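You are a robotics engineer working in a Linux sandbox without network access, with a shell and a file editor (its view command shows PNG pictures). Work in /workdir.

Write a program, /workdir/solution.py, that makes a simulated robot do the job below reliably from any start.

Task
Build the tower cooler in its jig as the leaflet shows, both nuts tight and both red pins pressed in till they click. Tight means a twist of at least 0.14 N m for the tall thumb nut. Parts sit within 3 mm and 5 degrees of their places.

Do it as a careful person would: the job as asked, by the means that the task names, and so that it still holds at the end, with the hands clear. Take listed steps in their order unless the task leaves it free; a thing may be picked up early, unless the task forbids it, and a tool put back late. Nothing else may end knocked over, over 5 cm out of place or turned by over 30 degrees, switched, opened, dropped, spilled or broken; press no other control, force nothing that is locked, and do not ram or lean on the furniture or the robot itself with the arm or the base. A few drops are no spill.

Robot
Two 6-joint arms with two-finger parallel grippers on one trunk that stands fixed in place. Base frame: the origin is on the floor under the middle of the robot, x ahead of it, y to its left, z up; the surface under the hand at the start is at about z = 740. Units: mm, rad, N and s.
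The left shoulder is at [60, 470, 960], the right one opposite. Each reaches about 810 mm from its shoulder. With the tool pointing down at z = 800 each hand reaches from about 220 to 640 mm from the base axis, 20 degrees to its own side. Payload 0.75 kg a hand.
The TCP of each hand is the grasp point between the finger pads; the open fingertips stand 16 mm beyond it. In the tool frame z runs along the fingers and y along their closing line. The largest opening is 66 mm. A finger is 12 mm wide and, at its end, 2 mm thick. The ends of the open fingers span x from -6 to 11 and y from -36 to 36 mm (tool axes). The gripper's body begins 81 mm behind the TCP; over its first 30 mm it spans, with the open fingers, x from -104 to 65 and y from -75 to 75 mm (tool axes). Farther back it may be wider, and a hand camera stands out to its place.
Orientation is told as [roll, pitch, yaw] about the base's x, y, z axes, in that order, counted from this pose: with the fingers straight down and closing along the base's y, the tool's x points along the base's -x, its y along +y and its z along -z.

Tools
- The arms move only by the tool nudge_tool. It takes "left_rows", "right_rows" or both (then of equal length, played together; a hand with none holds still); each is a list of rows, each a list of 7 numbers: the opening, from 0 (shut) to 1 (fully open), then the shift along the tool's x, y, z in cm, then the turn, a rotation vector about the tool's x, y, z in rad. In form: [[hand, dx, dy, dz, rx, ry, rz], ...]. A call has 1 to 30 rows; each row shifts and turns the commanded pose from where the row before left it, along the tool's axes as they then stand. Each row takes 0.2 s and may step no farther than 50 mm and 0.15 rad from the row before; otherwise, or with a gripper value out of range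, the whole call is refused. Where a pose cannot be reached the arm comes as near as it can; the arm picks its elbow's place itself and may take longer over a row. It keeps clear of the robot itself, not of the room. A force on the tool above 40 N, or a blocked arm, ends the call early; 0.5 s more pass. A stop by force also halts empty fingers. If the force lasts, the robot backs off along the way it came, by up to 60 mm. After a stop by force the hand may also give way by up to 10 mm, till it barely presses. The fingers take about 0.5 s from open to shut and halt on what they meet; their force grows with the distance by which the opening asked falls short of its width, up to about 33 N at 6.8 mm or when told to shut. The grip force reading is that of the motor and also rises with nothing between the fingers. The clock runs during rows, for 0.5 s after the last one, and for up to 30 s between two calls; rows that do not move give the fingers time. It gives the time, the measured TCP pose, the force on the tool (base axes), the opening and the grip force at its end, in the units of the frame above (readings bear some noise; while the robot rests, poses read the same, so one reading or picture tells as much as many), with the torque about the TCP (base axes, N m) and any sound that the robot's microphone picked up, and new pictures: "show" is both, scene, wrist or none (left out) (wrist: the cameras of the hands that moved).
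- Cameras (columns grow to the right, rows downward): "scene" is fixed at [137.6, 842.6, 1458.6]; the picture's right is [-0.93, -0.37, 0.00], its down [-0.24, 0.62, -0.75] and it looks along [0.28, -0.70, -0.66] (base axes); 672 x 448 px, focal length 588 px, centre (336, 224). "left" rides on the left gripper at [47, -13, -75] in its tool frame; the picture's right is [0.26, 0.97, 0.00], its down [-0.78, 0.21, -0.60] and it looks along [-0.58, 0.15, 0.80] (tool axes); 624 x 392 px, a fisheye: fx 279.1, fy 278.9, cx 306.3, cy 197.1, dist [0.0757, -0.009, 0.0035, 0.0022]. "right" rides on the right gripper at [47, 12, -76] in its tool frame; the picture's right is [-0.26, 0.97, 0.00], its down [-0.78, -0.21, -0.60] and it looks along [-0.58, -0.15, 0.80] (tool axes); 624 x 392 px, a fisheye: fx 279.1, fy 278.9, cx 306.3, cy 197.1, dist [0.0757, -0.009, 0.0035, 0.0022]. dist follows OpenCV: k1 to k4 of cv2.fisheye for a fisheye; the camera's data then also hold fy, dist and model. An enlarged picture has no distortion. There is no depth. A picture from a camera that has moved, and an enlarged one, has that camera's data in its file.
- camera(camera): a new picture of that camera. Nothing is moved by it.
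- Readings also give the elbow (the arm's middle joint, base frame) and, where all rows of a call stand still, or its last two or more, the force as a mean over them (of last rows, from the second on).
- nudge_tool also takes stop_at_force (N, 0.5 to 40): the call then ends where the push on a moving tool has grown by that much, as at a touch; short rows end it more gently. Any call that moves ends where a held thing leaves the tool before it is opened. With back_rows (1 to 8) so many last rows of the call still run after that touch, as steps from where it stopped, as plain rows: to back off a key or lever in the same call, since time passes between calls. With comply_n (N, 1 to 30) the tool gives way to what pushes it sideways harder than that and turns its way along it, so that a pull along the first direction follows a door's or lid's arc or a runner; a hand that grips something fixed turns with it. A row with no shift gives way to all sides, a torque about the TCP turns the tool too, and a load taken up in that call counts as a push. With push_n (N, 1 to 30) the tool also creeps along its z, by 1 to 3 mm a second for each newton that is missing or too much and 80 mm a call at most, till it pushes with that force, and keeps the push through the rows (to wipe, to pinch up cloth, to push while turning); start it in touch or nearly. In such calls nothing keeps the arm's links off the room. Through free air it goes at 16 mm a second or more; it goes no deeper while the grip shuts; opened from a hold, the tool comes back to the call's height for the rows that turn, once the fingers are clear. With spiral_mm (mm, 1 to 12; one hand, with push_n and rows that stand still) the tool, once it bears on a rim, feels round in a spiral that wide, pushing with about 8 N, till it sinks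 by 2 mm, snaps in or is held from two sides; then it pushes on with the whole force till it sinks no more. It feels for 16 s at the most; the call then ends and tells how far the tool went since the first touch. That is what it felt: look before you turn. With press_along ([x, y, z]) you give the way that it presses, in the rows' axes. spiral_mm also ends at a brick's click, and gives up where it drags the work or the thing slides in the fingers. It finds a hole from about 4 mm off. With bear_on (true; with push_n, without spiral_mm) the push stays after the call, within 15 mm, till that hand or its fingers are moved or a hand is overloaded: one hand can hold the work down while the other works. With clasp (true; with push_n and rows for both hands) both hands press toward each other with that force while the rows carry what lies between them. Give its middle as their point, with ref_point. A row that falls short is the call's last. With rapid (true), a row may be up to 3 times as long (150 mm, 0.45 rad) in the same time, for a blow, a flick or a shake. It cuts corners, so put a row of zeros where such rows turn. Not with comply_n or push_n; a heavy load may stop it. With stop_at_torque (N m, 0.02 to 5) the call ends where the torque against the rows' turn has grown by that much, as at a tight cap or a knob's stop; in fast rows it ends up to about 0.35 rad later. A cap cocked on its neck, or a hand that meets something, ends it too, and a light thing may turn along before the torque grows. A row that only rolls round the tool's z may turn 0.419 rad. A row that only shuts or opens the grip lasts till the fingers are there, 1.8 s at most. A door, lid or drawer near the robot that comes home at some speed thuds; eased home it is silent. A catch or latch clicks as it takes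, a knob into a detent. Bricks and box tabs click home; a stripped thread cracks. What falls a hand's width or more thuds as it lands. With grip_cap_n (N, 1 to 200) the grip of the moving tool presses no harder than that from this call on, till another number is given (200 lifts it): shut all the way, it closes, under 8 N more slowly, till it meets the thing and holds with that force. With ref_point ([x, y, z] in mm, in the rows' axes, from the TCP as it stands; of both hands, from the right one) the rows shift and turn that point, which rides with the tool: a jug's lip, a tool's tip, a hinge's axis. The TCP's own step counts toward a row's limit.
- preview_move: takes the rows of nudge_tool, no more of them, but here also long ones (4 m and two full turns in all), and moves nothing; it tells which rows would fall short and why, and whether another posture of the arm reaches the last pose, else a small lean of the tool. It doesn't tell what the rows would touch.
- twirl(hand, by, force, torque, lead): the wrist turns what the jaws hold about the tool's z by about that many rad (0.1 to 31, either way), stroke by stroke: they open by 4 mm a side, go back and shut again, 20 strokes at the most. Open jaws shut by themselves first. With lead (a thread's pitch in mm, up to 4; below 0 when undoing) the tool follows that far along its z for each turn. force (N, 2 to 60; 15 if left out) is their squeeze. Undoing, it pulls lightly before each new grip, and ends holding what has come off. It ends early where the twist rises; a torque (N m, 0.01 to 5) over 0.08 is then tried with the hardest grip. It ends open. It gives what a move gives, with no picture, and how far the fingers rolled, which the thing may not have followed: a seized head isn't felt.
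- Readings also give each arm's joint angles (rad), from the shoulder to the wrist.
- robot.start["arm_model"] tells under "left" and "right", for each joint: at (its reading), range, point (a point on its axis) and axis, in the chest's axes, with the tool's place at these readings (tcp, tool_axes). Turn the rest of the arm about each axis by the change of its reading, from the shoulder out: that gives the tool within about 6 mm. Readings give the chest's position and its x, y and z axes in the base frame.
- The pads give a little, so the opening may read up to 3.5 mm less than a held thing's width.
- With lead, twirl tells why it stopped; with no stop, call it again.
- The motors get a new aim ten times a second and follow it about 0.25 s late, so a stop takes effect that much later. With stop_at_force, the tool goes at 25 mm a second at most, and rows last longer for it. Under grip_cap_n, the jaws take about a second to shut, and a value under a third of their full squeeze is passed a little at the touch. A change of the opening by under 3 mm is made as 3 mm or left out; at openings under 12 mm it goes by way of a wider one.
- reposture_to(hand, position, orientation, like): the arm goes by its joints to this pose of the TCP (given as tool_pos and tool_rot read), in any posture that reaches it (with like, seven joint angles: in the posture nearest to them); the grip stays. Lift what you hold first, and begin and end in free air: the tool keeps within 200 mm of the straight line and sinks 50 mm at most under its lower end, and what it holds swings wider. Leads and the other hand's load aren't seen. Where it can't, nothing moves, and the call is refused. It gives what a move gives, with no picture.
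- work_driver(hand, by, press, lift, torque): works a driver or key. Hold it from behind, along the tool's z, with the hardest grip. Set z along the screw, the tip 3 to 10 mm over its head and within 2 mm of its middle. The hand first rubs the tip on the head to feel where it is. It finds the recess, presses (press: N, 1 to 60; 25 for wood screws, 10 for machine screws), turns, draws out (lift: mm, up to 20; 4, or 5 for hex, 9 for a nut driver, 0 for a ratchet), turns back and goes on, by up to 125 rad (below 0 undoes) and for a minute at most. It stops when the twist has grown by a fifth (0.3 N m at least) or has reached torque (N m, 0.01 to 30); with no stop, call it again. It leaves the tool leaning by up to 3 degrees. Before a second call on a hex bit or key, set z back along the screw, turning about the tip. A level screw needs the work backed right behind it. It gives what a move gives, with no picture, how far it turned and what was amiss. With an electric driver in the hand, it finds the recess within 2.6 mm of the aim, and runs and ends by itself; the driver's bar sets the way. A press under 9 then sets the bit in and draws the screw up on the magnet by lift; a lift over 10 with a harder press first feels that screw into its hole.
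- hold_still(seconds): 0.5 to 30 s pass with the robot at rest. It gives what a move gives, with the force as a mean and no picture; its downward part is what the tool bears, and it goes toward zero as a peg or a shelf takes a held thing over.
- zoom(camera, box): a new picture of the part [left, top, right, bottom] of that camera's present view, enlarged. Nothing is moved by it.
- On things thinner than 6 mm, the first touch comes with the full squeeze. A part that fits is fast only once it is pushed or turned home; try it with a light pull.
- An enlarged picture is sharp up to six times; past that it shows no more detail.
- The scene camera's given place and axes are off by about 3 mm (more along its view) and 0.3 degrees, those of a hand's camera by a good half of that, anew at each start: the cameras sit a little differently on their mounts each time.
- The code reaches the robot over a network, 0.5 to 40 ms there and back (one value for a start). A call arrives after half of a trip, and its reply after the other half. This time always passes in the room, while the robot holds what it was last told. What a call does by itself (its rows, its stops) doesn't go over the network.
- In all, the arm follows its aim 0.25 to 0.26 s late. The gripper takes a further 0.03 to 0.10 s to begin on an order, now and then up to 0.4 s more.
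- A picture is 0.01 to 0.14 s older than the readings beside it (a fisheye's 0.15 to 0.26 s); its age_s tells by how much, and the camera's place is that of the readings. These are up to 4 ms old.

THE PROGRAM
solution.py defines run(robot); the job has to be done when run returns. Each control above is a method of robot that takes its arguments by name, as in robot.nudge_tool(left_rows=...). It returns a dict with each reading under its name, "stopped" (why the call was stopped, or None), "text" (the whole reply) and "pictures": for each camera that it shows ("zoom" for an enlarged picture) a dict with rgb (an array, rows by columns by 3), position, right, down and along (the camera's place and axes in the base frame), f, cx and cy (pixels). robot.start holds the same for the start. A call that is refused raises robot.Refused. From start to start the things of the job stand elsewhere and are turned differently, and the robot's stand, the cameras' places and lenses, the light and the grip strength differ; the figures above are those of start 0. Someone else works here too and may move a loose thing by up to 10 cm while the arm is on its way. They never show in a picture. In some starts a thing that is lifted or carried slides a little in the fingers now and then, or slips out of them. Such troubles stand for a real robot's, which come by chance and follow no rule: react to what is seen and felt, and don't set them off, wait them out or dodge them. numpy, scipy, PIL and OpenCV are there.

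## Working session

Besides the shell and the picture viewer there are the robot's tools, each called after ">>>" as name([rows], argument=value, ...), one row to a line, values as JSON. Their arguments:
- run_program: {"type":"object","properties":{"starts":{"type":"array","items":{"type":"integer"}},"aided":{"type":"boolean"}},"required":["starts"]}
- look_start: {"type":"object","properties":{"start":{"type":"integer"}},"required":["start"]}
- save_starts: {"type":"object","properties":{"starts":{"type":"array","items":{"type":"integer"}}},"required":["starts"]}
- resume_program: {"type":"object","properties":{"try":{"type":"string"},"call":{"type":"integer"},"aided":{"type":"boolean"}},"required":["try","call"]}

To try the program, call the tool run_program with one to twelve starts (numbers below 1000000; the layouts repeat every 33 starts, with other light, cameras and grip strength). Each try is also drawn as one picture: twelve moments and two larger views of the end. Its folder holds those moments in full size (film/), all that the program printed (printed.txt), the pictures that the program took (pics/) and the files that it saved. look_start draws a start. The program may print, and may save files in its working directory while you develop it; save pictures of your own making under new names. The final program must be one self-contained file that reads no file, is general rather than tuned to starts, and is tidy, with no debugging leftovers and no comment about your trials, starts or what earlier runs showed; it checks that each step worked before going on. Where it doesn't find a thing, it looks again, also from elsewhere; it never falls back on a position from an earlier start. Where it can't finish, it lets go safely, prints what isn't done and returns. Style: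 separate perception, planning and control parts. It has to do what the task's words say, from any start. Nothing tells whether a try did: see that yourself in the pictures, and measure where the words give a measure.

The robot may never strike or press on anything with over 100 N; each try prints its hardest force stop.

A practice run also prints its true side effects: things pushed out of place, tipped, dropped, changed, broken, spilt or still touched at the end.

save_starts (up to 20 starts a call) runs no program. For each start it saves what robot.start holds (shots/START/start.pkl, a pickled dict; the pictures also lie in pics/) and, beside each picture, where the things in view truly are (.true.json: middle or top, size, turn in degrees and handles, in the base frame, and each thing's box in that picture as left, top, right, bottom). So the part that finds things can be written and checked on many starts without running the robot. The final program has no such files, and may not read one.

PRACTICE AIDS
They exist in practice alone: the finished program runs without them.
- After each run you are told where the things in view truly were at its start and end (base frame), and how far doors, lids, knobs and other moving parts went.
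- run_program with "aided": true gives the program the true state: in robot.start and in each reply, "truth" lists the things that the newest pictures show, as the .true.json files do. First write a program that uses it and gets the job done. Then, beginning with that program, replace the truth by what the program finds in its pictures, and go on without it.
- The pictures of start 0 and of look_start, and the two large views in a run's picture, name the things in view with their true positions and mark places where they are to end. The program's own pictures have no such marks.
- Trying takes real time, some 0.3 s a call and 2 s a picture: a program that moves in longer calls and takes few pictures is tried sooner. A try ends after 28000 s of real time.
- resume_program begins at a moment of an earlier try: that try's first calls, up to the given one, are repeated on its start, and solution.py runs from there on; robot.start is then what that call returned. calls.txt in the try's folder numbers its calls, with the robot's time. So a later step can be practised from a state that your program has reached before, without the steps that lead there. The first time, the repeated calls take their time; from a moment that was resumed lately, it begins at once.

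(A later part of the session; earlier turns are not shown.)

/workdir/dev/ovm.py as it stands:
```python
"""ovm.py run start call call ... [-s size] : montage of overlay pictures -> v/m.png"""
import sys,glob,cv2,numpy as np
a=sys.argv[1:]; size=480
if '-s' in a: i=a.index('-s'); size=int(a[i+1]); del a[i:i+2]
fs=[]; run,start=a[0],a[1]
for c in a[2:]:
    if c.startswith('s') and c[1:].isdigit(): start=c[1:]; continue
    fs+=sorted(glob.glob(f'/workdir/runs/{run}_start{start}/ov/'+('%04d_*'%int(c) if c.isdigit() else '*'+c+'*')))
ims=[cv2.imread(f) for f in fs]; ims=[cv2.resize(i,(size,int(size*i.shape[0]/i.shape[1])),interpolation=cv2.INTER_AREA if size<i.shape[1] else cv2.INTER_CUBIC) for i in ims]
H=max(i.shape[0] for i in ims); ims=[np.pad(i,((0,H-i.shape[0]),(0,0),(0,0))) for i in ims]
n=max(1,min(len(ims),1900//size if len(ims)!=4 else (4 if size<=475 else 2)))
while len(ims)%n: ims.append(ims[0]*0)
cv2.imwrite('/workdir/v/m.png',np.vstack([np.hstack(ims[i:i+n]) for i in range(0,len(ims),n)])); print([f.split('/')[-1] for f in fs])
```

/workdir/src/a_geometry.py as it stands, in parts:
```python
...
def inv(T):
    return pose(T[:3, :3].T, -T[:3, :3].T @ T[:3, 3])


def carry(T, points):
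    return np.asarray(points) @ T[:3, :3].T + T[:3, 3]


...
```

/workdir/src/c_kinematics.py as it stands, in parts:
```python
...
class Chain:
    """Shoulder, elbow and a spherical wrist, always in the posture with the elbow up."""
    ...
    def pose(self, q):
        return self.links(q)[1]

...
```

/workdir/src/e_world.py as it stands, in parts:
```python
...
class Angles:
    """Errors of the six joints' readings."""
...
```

```bash
cd /workdir; ls runs | tr '\n' ' '; f=$(grep -l " tw " runs/*/log.txt | tail -1); echo $f; sed 's/  */ /g' $f | grep -v -e EXTRA -e STOPPED | cut -c1-150 | head -50; grep twirl $f | tail -1 | cut -c1-900
```

```text
002_start0 003_start0 004_start0 005_start0 005_start1 005_start7 006_start1 006_start16 006_start17 006_start3 006_start5 006_start8 007_start1 008_start1 008_start5 008_start7 009_start1 009_start5 009_start7 010_start7 011_start7 012_start7 013_start7 014_start7 015_start18 015_start4 015_start7 015_start9 016_start7 017_start9 018_start4 019_start4 020_start4 021_start10 021_start4 021_start7 021_start9 022_start0 022_start1 022_start10 022_start16 022_start17 022_start2 022_start4 022_start7 022_start8 022_start9 runs/019_start4/log.txt
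[0 0] start j6 106.6 tw 0.03 w 21.4 g 13.7 p [0. 0. 0.] 
[1 625] down j6 106.9 tw -0.03 w 28.3 g 0.0 p [ 0. 0.2 -0.8] 
[2 628] regrip j6 -13.2 tw 0.02 w 20.9 g 24.0 p [ 0.3 0.8 -1.1] 
[3 631] stroke j6 106.7 tw 0.00 w 20.9 g 24.2 p [ 0.7 0.4 -1.4] 
[4 634] regrip j6 -13.2 tw -0.03 w 20.9 g 23.3 p [ 0.5 1.8 -1.2] 
[5 636] stroke j6 37.8 tw -0.13 w 20.5 g 23.7 p [ 0.2 1.7 -1.3] stopped in row 6 (right hand): the torque grew by the amount asked; th
[6 638] regrip j6 -13.9 tw 0.01 w 20.9 g 24.0 p [ 0.2 1.6 -1.3] 
[7 640] stroke j6 13.0 tw -0.12 w 20.7 g 24.2 p [-0.2 1.8 -1.4] stopped in row 4 (right hand): the torque grew by the amount asked; th
[8 641] hold j6 12.8 tw -0.04 w 20.7 g 24.3 p [-0.2 1.7 -1.4] 
[9 643] regrip j6 46.4 tw 0.05 w 20.7 g 23.5 p [-0.1 1.6 -1.4] 
[10 647] stop 0.2 j6 74.0 tw -0.07 w 20.7 g 23.8 p [-0.7 2. -1.2] stopped in row 11 (right hand): the torque grew by the amount asked; t
[11 648] hold j6 73.8 tw -0.02 w 20.7 g 24.2 p [-0.7 2. -1.1] 
[12 650] regrip j6 46.7 tw -0.04 w 20.7 g 24.1 p [-0.6 1.7 -1.2] 
[13 654] stop 0.3 j6 75.3 tw 0.27 w 20.7 g 24.3 p [-1.2 2.2 -1.2] 
[14 655] hold j6 75.6 tw 0.19 w 20.7 g 23.9 p [-1.2 2.2 -1.2] 
[15 658] regrip j6 47.6 tw 0.04 w 20.7 g 23.6 p [-1. 1.7 -1.4] 
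[16 661] stop 0.45 j6 77.1 tw 0.10 w 19.6 g 24.0 p [-5.5 4.3 -1.6] 
[17 662] hold j6 77.2 tw 0.09 w 19.6 g 23.9 p [-5.4 4.4 -1.6] 
[18 664] regrip j6 47.0 tw -0.01 w 20.7 g 24.1 p [-1.6 1.8 -0.8] 
[19 667] stop 0.7 j6 77.3 tw -0.03 w 18.9 g 24.3 p [-5.7 5. -0.8] 
[20 668] hold j6 77.4 tw -0.06 w 18.9 g 23.7 p [-5.7 5. -0.8] 
[21 670] regrip j6 46.6 tw 0.02 w 20.7 g 24.3 p [-1.3 2.1 -1. ] 
[22 673] stop 1.2 j6 75.4 tw 0.16 w 19.6 g 24.3 p [-5.9 4.6 -1. ] 
[23 674] hold j6 75.6 tw 0.11 w 19.6 g 24.0 p [-5.9 4.6 -1. ] 
[24 676] regrip j6 47.7 tw -0.01 w 20.7 g 23.9 p [-1.6 1.7 -1.1] 
[25 677] 4 j6 49.9 tw 0.30 w 20.7 g 24.2 p [-1.6 1.7 -1.1] 
[26 678] 4 j6 54.0 tw 0.25 w 20.7 g 24.0 p [-2. 1.9 -1.2] 
[27 678] 4 j6 58.4 tw 0.14 w 20.7 g 23.7 p [-2.6 2.3 -0.9] 
[28 679] 4 j6 62.6 tw 0.08 w 20.5 g 23.9 p [-3.4 2.9 -1. ] 
[29 680] 4 j6 66.6 tw 0.18 w 20.2 g 24.0 p [-4. 3.3 -1. ] 
[30 680] 4 j6 70.8 tw 0.15 w 20.2 g 24.1 p [-4.7 3.6 -1.1] 
[31 681] 4 j6 74.8 tw 0.11 w 19.6 g 23.9 p [-5.5 4.3 -1.3] 
[32 682] 4 j6 79.5 tw -0.04 w 18.9 g 24.0 p [-5.9 5.3 -1.2] 
[33 684] regrip j6 46.6 tw 0.00 w 27.6 g 0.0 p [-1.8 2.1 -0.8] 
[34 691] twirl j6 103.9 tw -0.01 w 33.1 g 0.2 p [-2.4 5. 1.3] 
[34 691] t: 690.8 left_tool_pos: [258.2, 474.4, 1032.2] left_tool_rot: [0.014, -0.024, 1.04] left_force: [0.4, 0.1, 0.9] left_mean force: [0.1, 0.15, 
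[34 691] twirl j6 103.9 tw -0.01 w 33.1 g 0.2 p [-2.4  5.   1.3] 
```

```bash
cd /workdir/dev; cat > k5.py <<'EOF'
from lib import *
A=pickle.load(open(f'../runs/{sys.argv[1]}/arm.pkl','rb')); a,b=int(sys.argv[2]),int(sys.argv[3]); p0=None
for c,name,cmd,goal,rd,hd,tr,F,M,load in A:
    if a<=c<=b:
        ch=Chain(name,Angles()); T=ch.pose(rd); p0=T if p0 is None else p0
        print(c,'cmd6 %.1f rd6 %.1f'%(np.degrees(cmd[5]),np.degrees(rd[5])),'tip',carry(inv(p0),carry(T,(0,0,12))).round(1),'F',(np.array(F)@T[:3,:3]).round(1),'M',(np.array(M)@T[:3,:3]).round(2))
EOF
python3 k5.py 022_start1 291 302; echo; python3 k5.py 022_start1 411 418; cd ..; for s in 7 0 4 17; do echo; dev/wr 022 $s | grep -v -e CHECK -e stroke -e seated | tr '\n' ' ' | sed 's/[0-9.]*:L[-0-9.]*\/[0-9.]* //g; s/[0-9.]*://g' | cut -c1-900; done
```

```text
291 cmd6 -67.3 rd6 -67.2 tip [ 0.  0. 12.] F [-1.7 -2.1  0.4] M [-0.08  0.02 -0.  ]
292 cmd6 -63.3 rd6 -64.0 tip [ 0.2  1.3 12.4] F [-0.4 -0.4 -2.1] M [-0.17  0.04 -0.04]
293 cmd6 -59.3 rd6 -59.5 tip [ 0.3  1.2 12.5] F [-1.3 -2.6 -1.7] M [-0.18  0.1  -0.01]
294 cmd6 -55.3 rd6 -55.9 tip [ 0.4  1.2 12.6] F [-1.3  0.3 -3.1] M [-0.11  0.06 -0.14]
295 cmd6 -67.3 rd6 -66.7 tip [ 0.3  1.  13. ] F [1.1 2.5 1.4] M [ 0.11 -0.03  0.04]
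296 cmd6 -63.3 rd6 -63.7 tip [ 0.9  1.7 12.9] F [-0.4 -1.9 -1.8] M [-0.18  0.02  0.01]
297 cmd6 -59.3 rd6 -59.6 tip [ 1.1  1.7 12.9] F [ 0.1 -2.1 -2. ] M [-0.19  0.03 -0.04]
298 cmd6 -55.3 rd6 -56.5 tip [ 0.9  1.7 12.9] F [ 2.   1.8 -0.1] M [-0.02  0.02 -0.14]
299 cmd6 -67.3 rd6 -66.8 tip [ 1.5  1.6 13. ] F [ 0.1 -0.6 -0.4] M [-0.06  0.05 -0.  ]
300 cmd6 -63.3 rd6 -64.0 tip [ 1.2  1.5 13. ] F [-0.   0.1 -1.2] M [-0.13  0.06 -0.08]
301 cmd6 -59.3 rd6 -59.7 tip [ 1.1  1.6 13.1] F [ 0.6  0.2 -0.7] M [-0.13 -0.01 -0.06]
302 cmd6 -55.3 rd6 -56.5 tip [ 1.   1.5 13. ] F [ 0.9 -0.1 -0.7] M [-0.06  0.05 -0.14]

411 cmd6 -88.2 rd6 -88.5 tip [ 0.  0. 12.] F [-1.  -0.4 -0.5] M [-0.15  0.02 -0.07]
412 cmd6 -84.2 rd6 -84.8 tip [-0. -0. 12.] F [ 1.  -0.9 -1.1] M [-0.07  0.06 -0.07]
413 cmd6 -80.2 rd6 -81.4 tip [ 0.1 -0.1 11.9] F [-0.1 -1.8  0.2] M [-0.18  0.   -0.19]
414 cmd6 -92.2 rd6 -92.0 tip [-0.3 -0.8 11.3] F [-1.  -0.8 -0.4] M [-0.07  0.06 -0.  ]
415 cmd6 -88.2 rd6 -88.7 tip [-0.1 -0.7 11.2] F [-0.6  1.6 -0. ] M [ 0.12 -0.04 -0.04]
416 cmd6 -84.2 rd6 -84.7 tip [-0.  -0.8 11.3] F [ 0.2 -0.5 -3.9] M [-0.13  0.01 -0.07]
417 cmd6 -80.2 rd6 -81.1 tip [ 0.3 -0.8 11.3] F [ 0.1  1.5 -1.1] M [ 0.07 -0.07 -0.18]
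418 cmd6 -92.2 rd6 -91.7 tip [ 0.4 -0.9 11.1] F [ 0.6 -1.2  0.1] M [-0.02 -0.01  0.03]

[228 268] screw left 90.0 0.08483991323404154 L0.028 /20.6 L-0.014/20.6! 0.11/20.6 0.187/20.6  0.288/20.6  [353 482] screw left 80.0 8.987280381448565 0.022/21.3 0.036/21.3 0.027/21.0 0.016/21.3 0.023/21.3 0 .027/21.0 0.007/21.3 -0.014/21.0 0.029/21.0 L-0.02/21.0! 0.02/20.6 0.032/20.6 0.032/20.6 -0.037/21.0 0.044/21.0 -0.022/2 0.6 0.023/21.0 0.0/21.0 0.035/21.0 0.002/21.3 0.045/21.3 0.008/21.3  L0.092/21.0 0.008/21.0 -0.005/21.0 0.031/20.6 L0.039/20.6! 0.268/21.0  

[237 278] TROUBLE Mishap('the thumb nut would not go into its seat') [299 348] TROUBLE Mishap('the thumb nut would not go into its seat') [347 418] screw left 160.0 0.09232136213398051 4.33 L-0.003/20.2! 0.138/20.7 0.119/20.6 0.19/20.6 0.168/20.7 0.048/20.6 0.159/20.6 0.18/20.7 0.12/20 .7 0.138/20.6 0.16/20.7 0.038/20.7 0.119/20.6 0.179/20.9 0.149/20.7 0.08/20.6 0.158/20.9 0.157/20.7 0.169/20.6 0.209/20.9 0.119/20.7 0.129/20.6 0.19/2 0.9 0.118/20.7 0.121/20.6 0.211/20.9 0.171/20.7 0.029/20.6 0.181/20.9 0.17/20.7 0.041/20.6 0.178/20.9 0.119/20.7 0.129/20.6 0.218/20.9 0.2/20.7 0.079/ 20.6 0.207/20.9 0.161/20.7 0.119/20.6 0.18/20.9 0.16/20.7 0.129/20.6 0.219/20.9 0.168/20.7 0.089/20.7 0.257/20.9  [510 664] screw left 80.0 10.93344780394707 L-0.02/20.6! 0.019/20.7 -0.019/20.6 0.031/20.4 -0.009/20.7 0.01/20.6 0 .016/20.6 0.016/21.1 0.024/20.9 0.015/20.7 L-0.026/22.1! 0.029/21.2 -0.026/21.1 0.

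[195 231] TROUBLE Misplaced('a thumb nut is not where it was') [224 262] screw right 160.0 0.25456931986120657 L0.06 2/20.5 0.091/20.7 0.08/20.7 0.15/20.5 0.131/21.2 0.131/20.9 0.111/20.7 0.171/21.2 0.131/20.9 0.071/20.7 0.221/21. 2 0.161/21.2 0.061/20.7 0.261/20.9  [296 401] TROUBLE Misplaced('a thumb nut is not where it was') [302 410] TROUBLE Misplaced('a thumb nut is not where it was') [332 443] screw right 95.0 2.91930570209538 3.4 L-0.005/21.2! 0.034/20.7 -0.023/20.7 0.026/20.7 6 L-0.03/20.5! 0.196/21.2 0.088/20.9 0.104/20.5 0.171/21.2 0.102/20.9 0.059/20.7 0.157/21.2 0.107/20.9 0.107/20.7 0.205/21.2 0.116/20.9 0.096/20.7 0. 173/21.2 0.134/20.9 0.058/20.7 0.186/21.2 0.159/20.9 0.087/20.9 0.216/21.2 0.131/20.9 0.108/20.9 0.196/21.2 0.081/21.2 0.078/20.9 0.153/21.2 0.137/21.2 0.117/20.9 6 0.167/21.2 0.135/21.2 0.1/20.9 0.176/21.2 0.116/21.2 0.136/20.9 0.17/21.2 0.126/21.2 0.111/20.9 

[273 327] screw left 165.0 0.05074882627635274 4.3 L0.05/20.6! 0.187/20.6 0.243/20.6  [352 481] TROUBLE Misplaced('a thumb nut is not where it was') [360 498] TROUBLE Misplaced('a thumb nut is not where it was') [368 516] TROUBLE Misplaced('a thumb nut is not where it was') [376 533] TROUBLE Misplaced('a thumb nut is not where it was') [384 551] TROUBLE Misplaced('a thumb nut is not where it was') 
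```

```bash
cd /workdir; dev/lg 022 17 | sed -n '/CHECKPOINT 6/,$p' | grep -e MOVE -e "pick fit" -e gripped -e TROUBLE -e gone | head -12 | cut -c1-140; dev/lg 022 4 | sed -n '/CHECKPOINT 5/,/CHECKPOINT 7/p' | grep -e MOVE -e "pick fit" -e gripped -e TROUBLE -e gone | cut -c1-140; ls runs/022_start17/ov | sed -n '/^034/,/^036/p' | paste -sd' ';  ls runs/022_start4/ov | grep -e ^018 -e ^019 -e ^029 -e ^030| paste -sd' '
```

```text
[331 448] MOVE thumb nut [ 545.6 -306.91 750.81] right relay 4.5 lean 5.0 85.0
[334 457] pick fit thumb nut 0.55 382 [-0. -0.7 0.5 0.9 0. -0. ]
[340 462] gripped 21.0 22.9 [ 0.2 1.1 0.6 -0.1 0. 0.1]
[349 472] MOVE thumb nut [279.52 -74.02 750.8 ] left direct 4.4 lean 45.0 45.0
[352 481] pick fit thumb nut 0.3 380 [0. 0. 0. 0. 0. 0.]
[352 481] TROUBLE Misplaced('a thumb nut is not where it was')
[357 490] MOVE thumb nut [278.78 -79.08 750.8 ] left direct 4.4 lean 45.0 45.0
[360 498] pick fit thumb nut 0.34 383 [0. 0. 0. 0. 0. 0.]
[360 498] TROUBLE Misplaced('a thumb nut is not where it was')
[365 508] MOVE thumb nut [279.12 -78.3 750.8 ] left direct 4.4 lean 45.0 45.0
[368 516] pick fit thumb nut 0.34 381 [0. 0. 0. 0. 0. 0.]
[368 516] TROUBLE Misplaced('a thumb nut is not where it was')
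[193 226] MOVE thumb nut [ 439.42 -502.01 750.8 ] right direct 4.5 lean 40.0 50.0
[195 231] pick fit thumb nut 0.02 351 [0. 0. 0. 0. 0. 0.]
[195 231] TROUBLE Misplaced('a thumb nut is not where it was')
[199 237] MOVE thumb nut [ 568.04 -185.44 750.8 ] right direct 7.1 lean 29.0 65.0
[201 240] pick fit thumb nut 0.53 376 [0. 1.1 0.2 2. 0.1 0. ]
[207 245] gripped 20.7 24.2 [-0.1 1.1 -0.8 0. 0.2 -0.3]
[226 267] pick fit thumb nut 0.56 256 [ 0.3 0. -0.3 -0.2 0.4 0.1]
[294 391] MOVE thumb nut [ 380. -398.2 756.15] right relay 10.5 lean 50.0 130.0
[296 401] pick fit thumb nut 0.17 412 [0. 0. 0. 0. 0. 0.]
[296 401] TROUBLE Misplaced('a thumb nut is not where it was')
[300 405] MOVE thumb nut [ 372.44 -402.81 750.81] right direct 5.5 lean 30.0 60.0
[302 410] pick fit thumb nut 0.02 376 [0. 0. 0. 0. 0. 0.]
[302 410] TROUBLE Misplaced('a thumb nut is not where it was')
[306 415] MOVE thumb nut [ 458.51 -437.68 750.8 ] right direct 5.0 lean 35.0 55.0
[308 418] pick fit thumb nut 0.54 385 [-0.1 -1.5 2.5 -1.6 0. 0. ]
[314 423] gripped 20.7 24.1 [ 0.5 -0.5 -0.4 0.4 -0.1 -0.1]
[334 449] pick fit thumb nut 0.53 263 [ 0.4 0.1 -0.7 -0.1 -0.8 0.3]
[495 673] TROUBLE Mishap('a nut has not become tight')
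[502 684] pick fit thumb nut 0.6 230 [ 0.1 -0.4 1.3 0.3 -0. -0.4]

0192_seated4.jpg 0193_peek.jpg 0195_pick5.jpg 0199_scan6.jpg 0293_seated2.jpg 0294_peek.jpg 0296_pick3.jpg 0300_scan4.jpg 0302_pick5.jpg 0306_scan6.jpg 0308_pick7.jpg
```

```bash
cd /workdir; python3 dev/ovm.py 022 17 352 357 360 s4 195 296 300 302 306 -s 450
```

```text
['0352_pick5.jpg', '0357_scan6.jpg', '0360_pick7.jpg', '0195_pick5.jpg', '0296_pick3.jpg', '0300_scan4.jpg', '0302_pick5.jpg', '0306_scan6.jpg']
```

View /workdir/v/m.png

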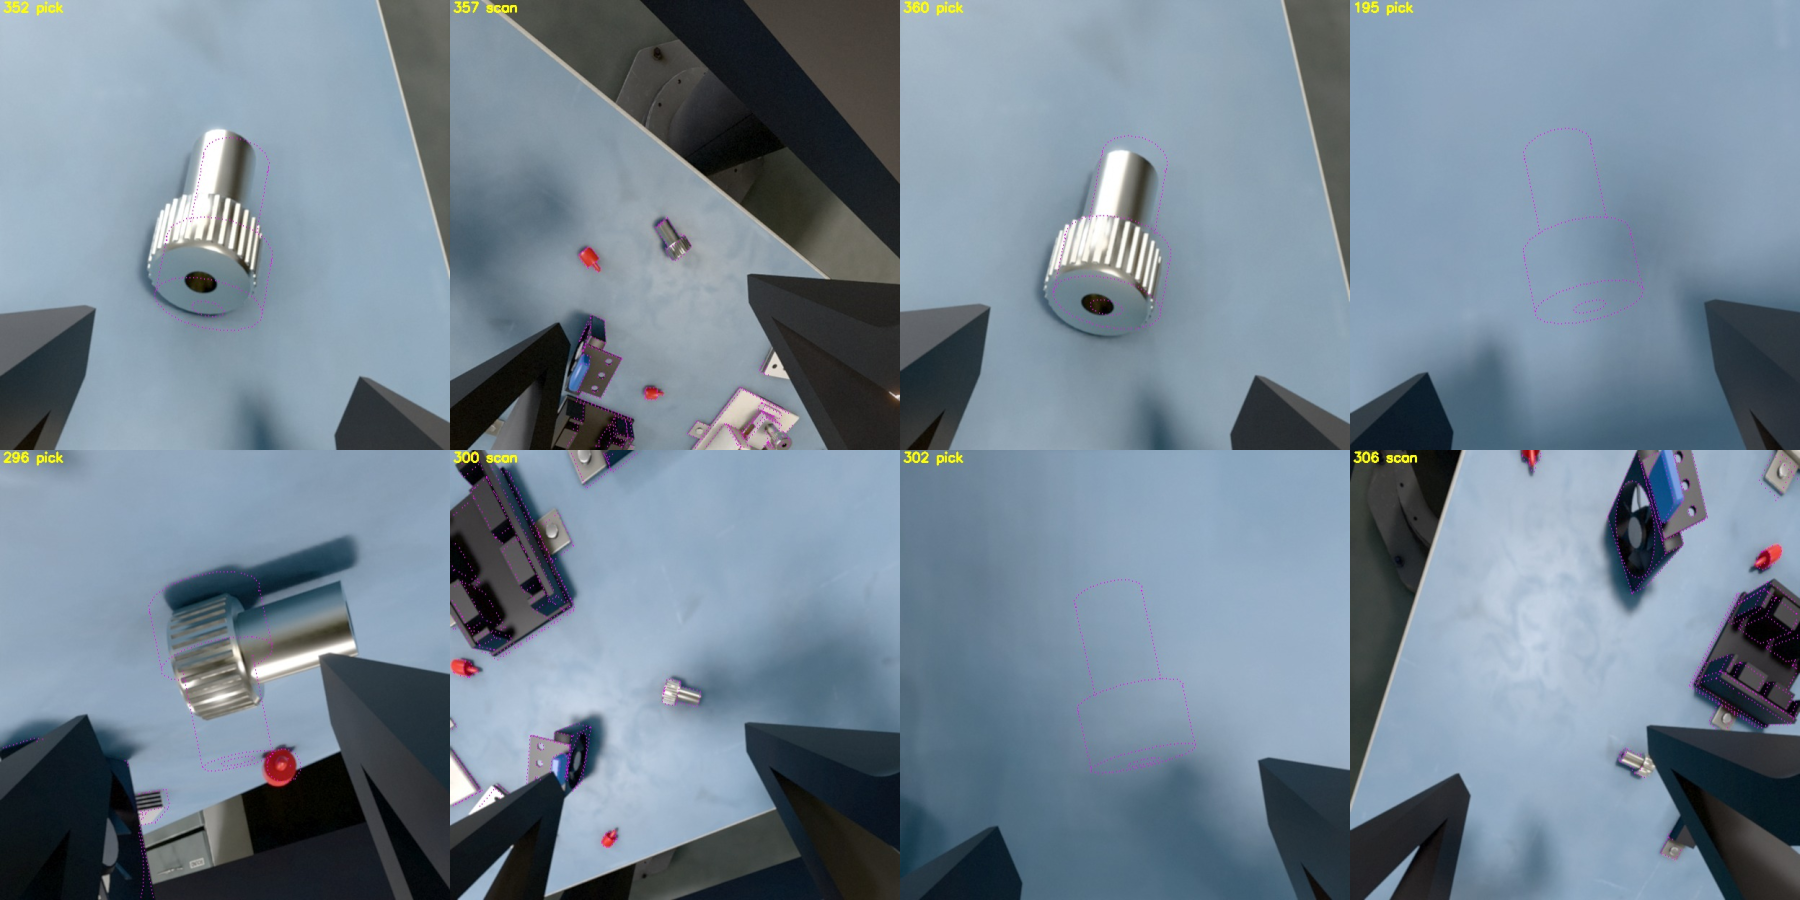

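```bash
cd /workdir; dev/lg 022 8 | sed -n '/CHECKPOINT 5/,/^.283 /p' | grep -v -e eased -e "jig fit" -e guide| cut -c1-110 | sed -n '2,200p' | tail -32; python3 dev/ovm.py 022 8 seated peek -s 300 >/dev/null; ls runs/022_start8/ov | sed -n '/^023/,/^030/p' | paste -sd' '
```

```text
[452 581] centre [0.42 0.67 1.24] [ 0.14 0. 1.51 -0.02 -1.4 0. ] [-0.08 0.86 0.36 -0.03 0.03 0.31]
[453 584] wrung 5.43 42 0.034 20.9 32.0 [ 0.8 -1.1 3.9] False
[454 587] centre [-0.01 0.24 0.2 ] [ 0.14 0. 1.53 -0.02 -1.41 0. ] [-0.06 0.89 0.41 -0.1 0. 0.17]
[455 590] wrung 5.67 42 0.134 21.1 32.2 [-2.5 -3.5 2.7] False
[456 592] centre [-0.24 -0.11 -0.87] [ 0.14 0. 1.46 -0.02 -1.33 0. ] [-0.01 0.92 0.54 -0.18 -0.14 0.2 ]
[457 593] wrung 5.9 -2 0.091 20.7 32.2 [ 0.9 -1. 1.3] False
[458 594] wrung 5.9 2 0.16 20.7 31.6 [-4.4 -3.3 0.3] False
[459 594] wrung 5.9 6 0.105 20.7 31.9 [-2.8 -3.2 1.4] False
[460 596] centre [-0.47 0.4 -0.94] [ 0.15 0. 1.38 -0.01 -1.26 0. ] [-0.05 1.02 0.43 -0.21 -0.02 0.18]
[461 597] wrung 5.9 -2 0.147 21.1 31.8 [2.7 1.7 4.1] False
[462 598] wrung 5.9 2 0.198 21.1 31.8 [-4.6 -3.3 0.4] False
[463 598] wrung 5.9 6 0.234 21.1 31.9 [-3.5 -2.3 0.6] False
[464 600] centre [ 0.05 -0.58 -0.82] [ 0.13 0. 1.32 -0.02 -1.17 0. ] [-0.02 0.95 0.62 -0.05 -0.28 0.04]
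[465 602] wrung 5.9 -2 0.241 20.7 32.4 [-1.4 -1.2 0.1] False
[469 605] seated fit 0.68 192 [-0.1 -0.5 -1.2 0.2 -0.5 0.1]
[470 605] CHECKPOINT 6 call 470 cpu 40 wall 712
[470 605] Traceback (most recent call last):
 File "solution.py", line 2546, in run
 job.persist(job.fit_part,job.to_do[0],tries=5); job.to_do.pop(0)
 ~~~~~~~~~~~^^^^^^^^^^^^^^^^^^^^^^^^^^^^^^^^^^^
 File "solution.py", line 2344, in persist
 return action(*args)
 File "solution.py", line 2414, in fit_part
 handler.seat_part(*self.fetch(seat), seat)
 ~~~~~~~~~~^^^^^^
 File "solution.py", line 2400, in fetch
 self.handler.drag(thing)
 ~~~~~~~~~~~~~~~~~^^^^^^^
 File "solution.py", line 2141, in drag
 raise Stuck(f"a {thing.kind} is out of reach")
<run_path>.Stuck: a thumb nut is out of reach
```

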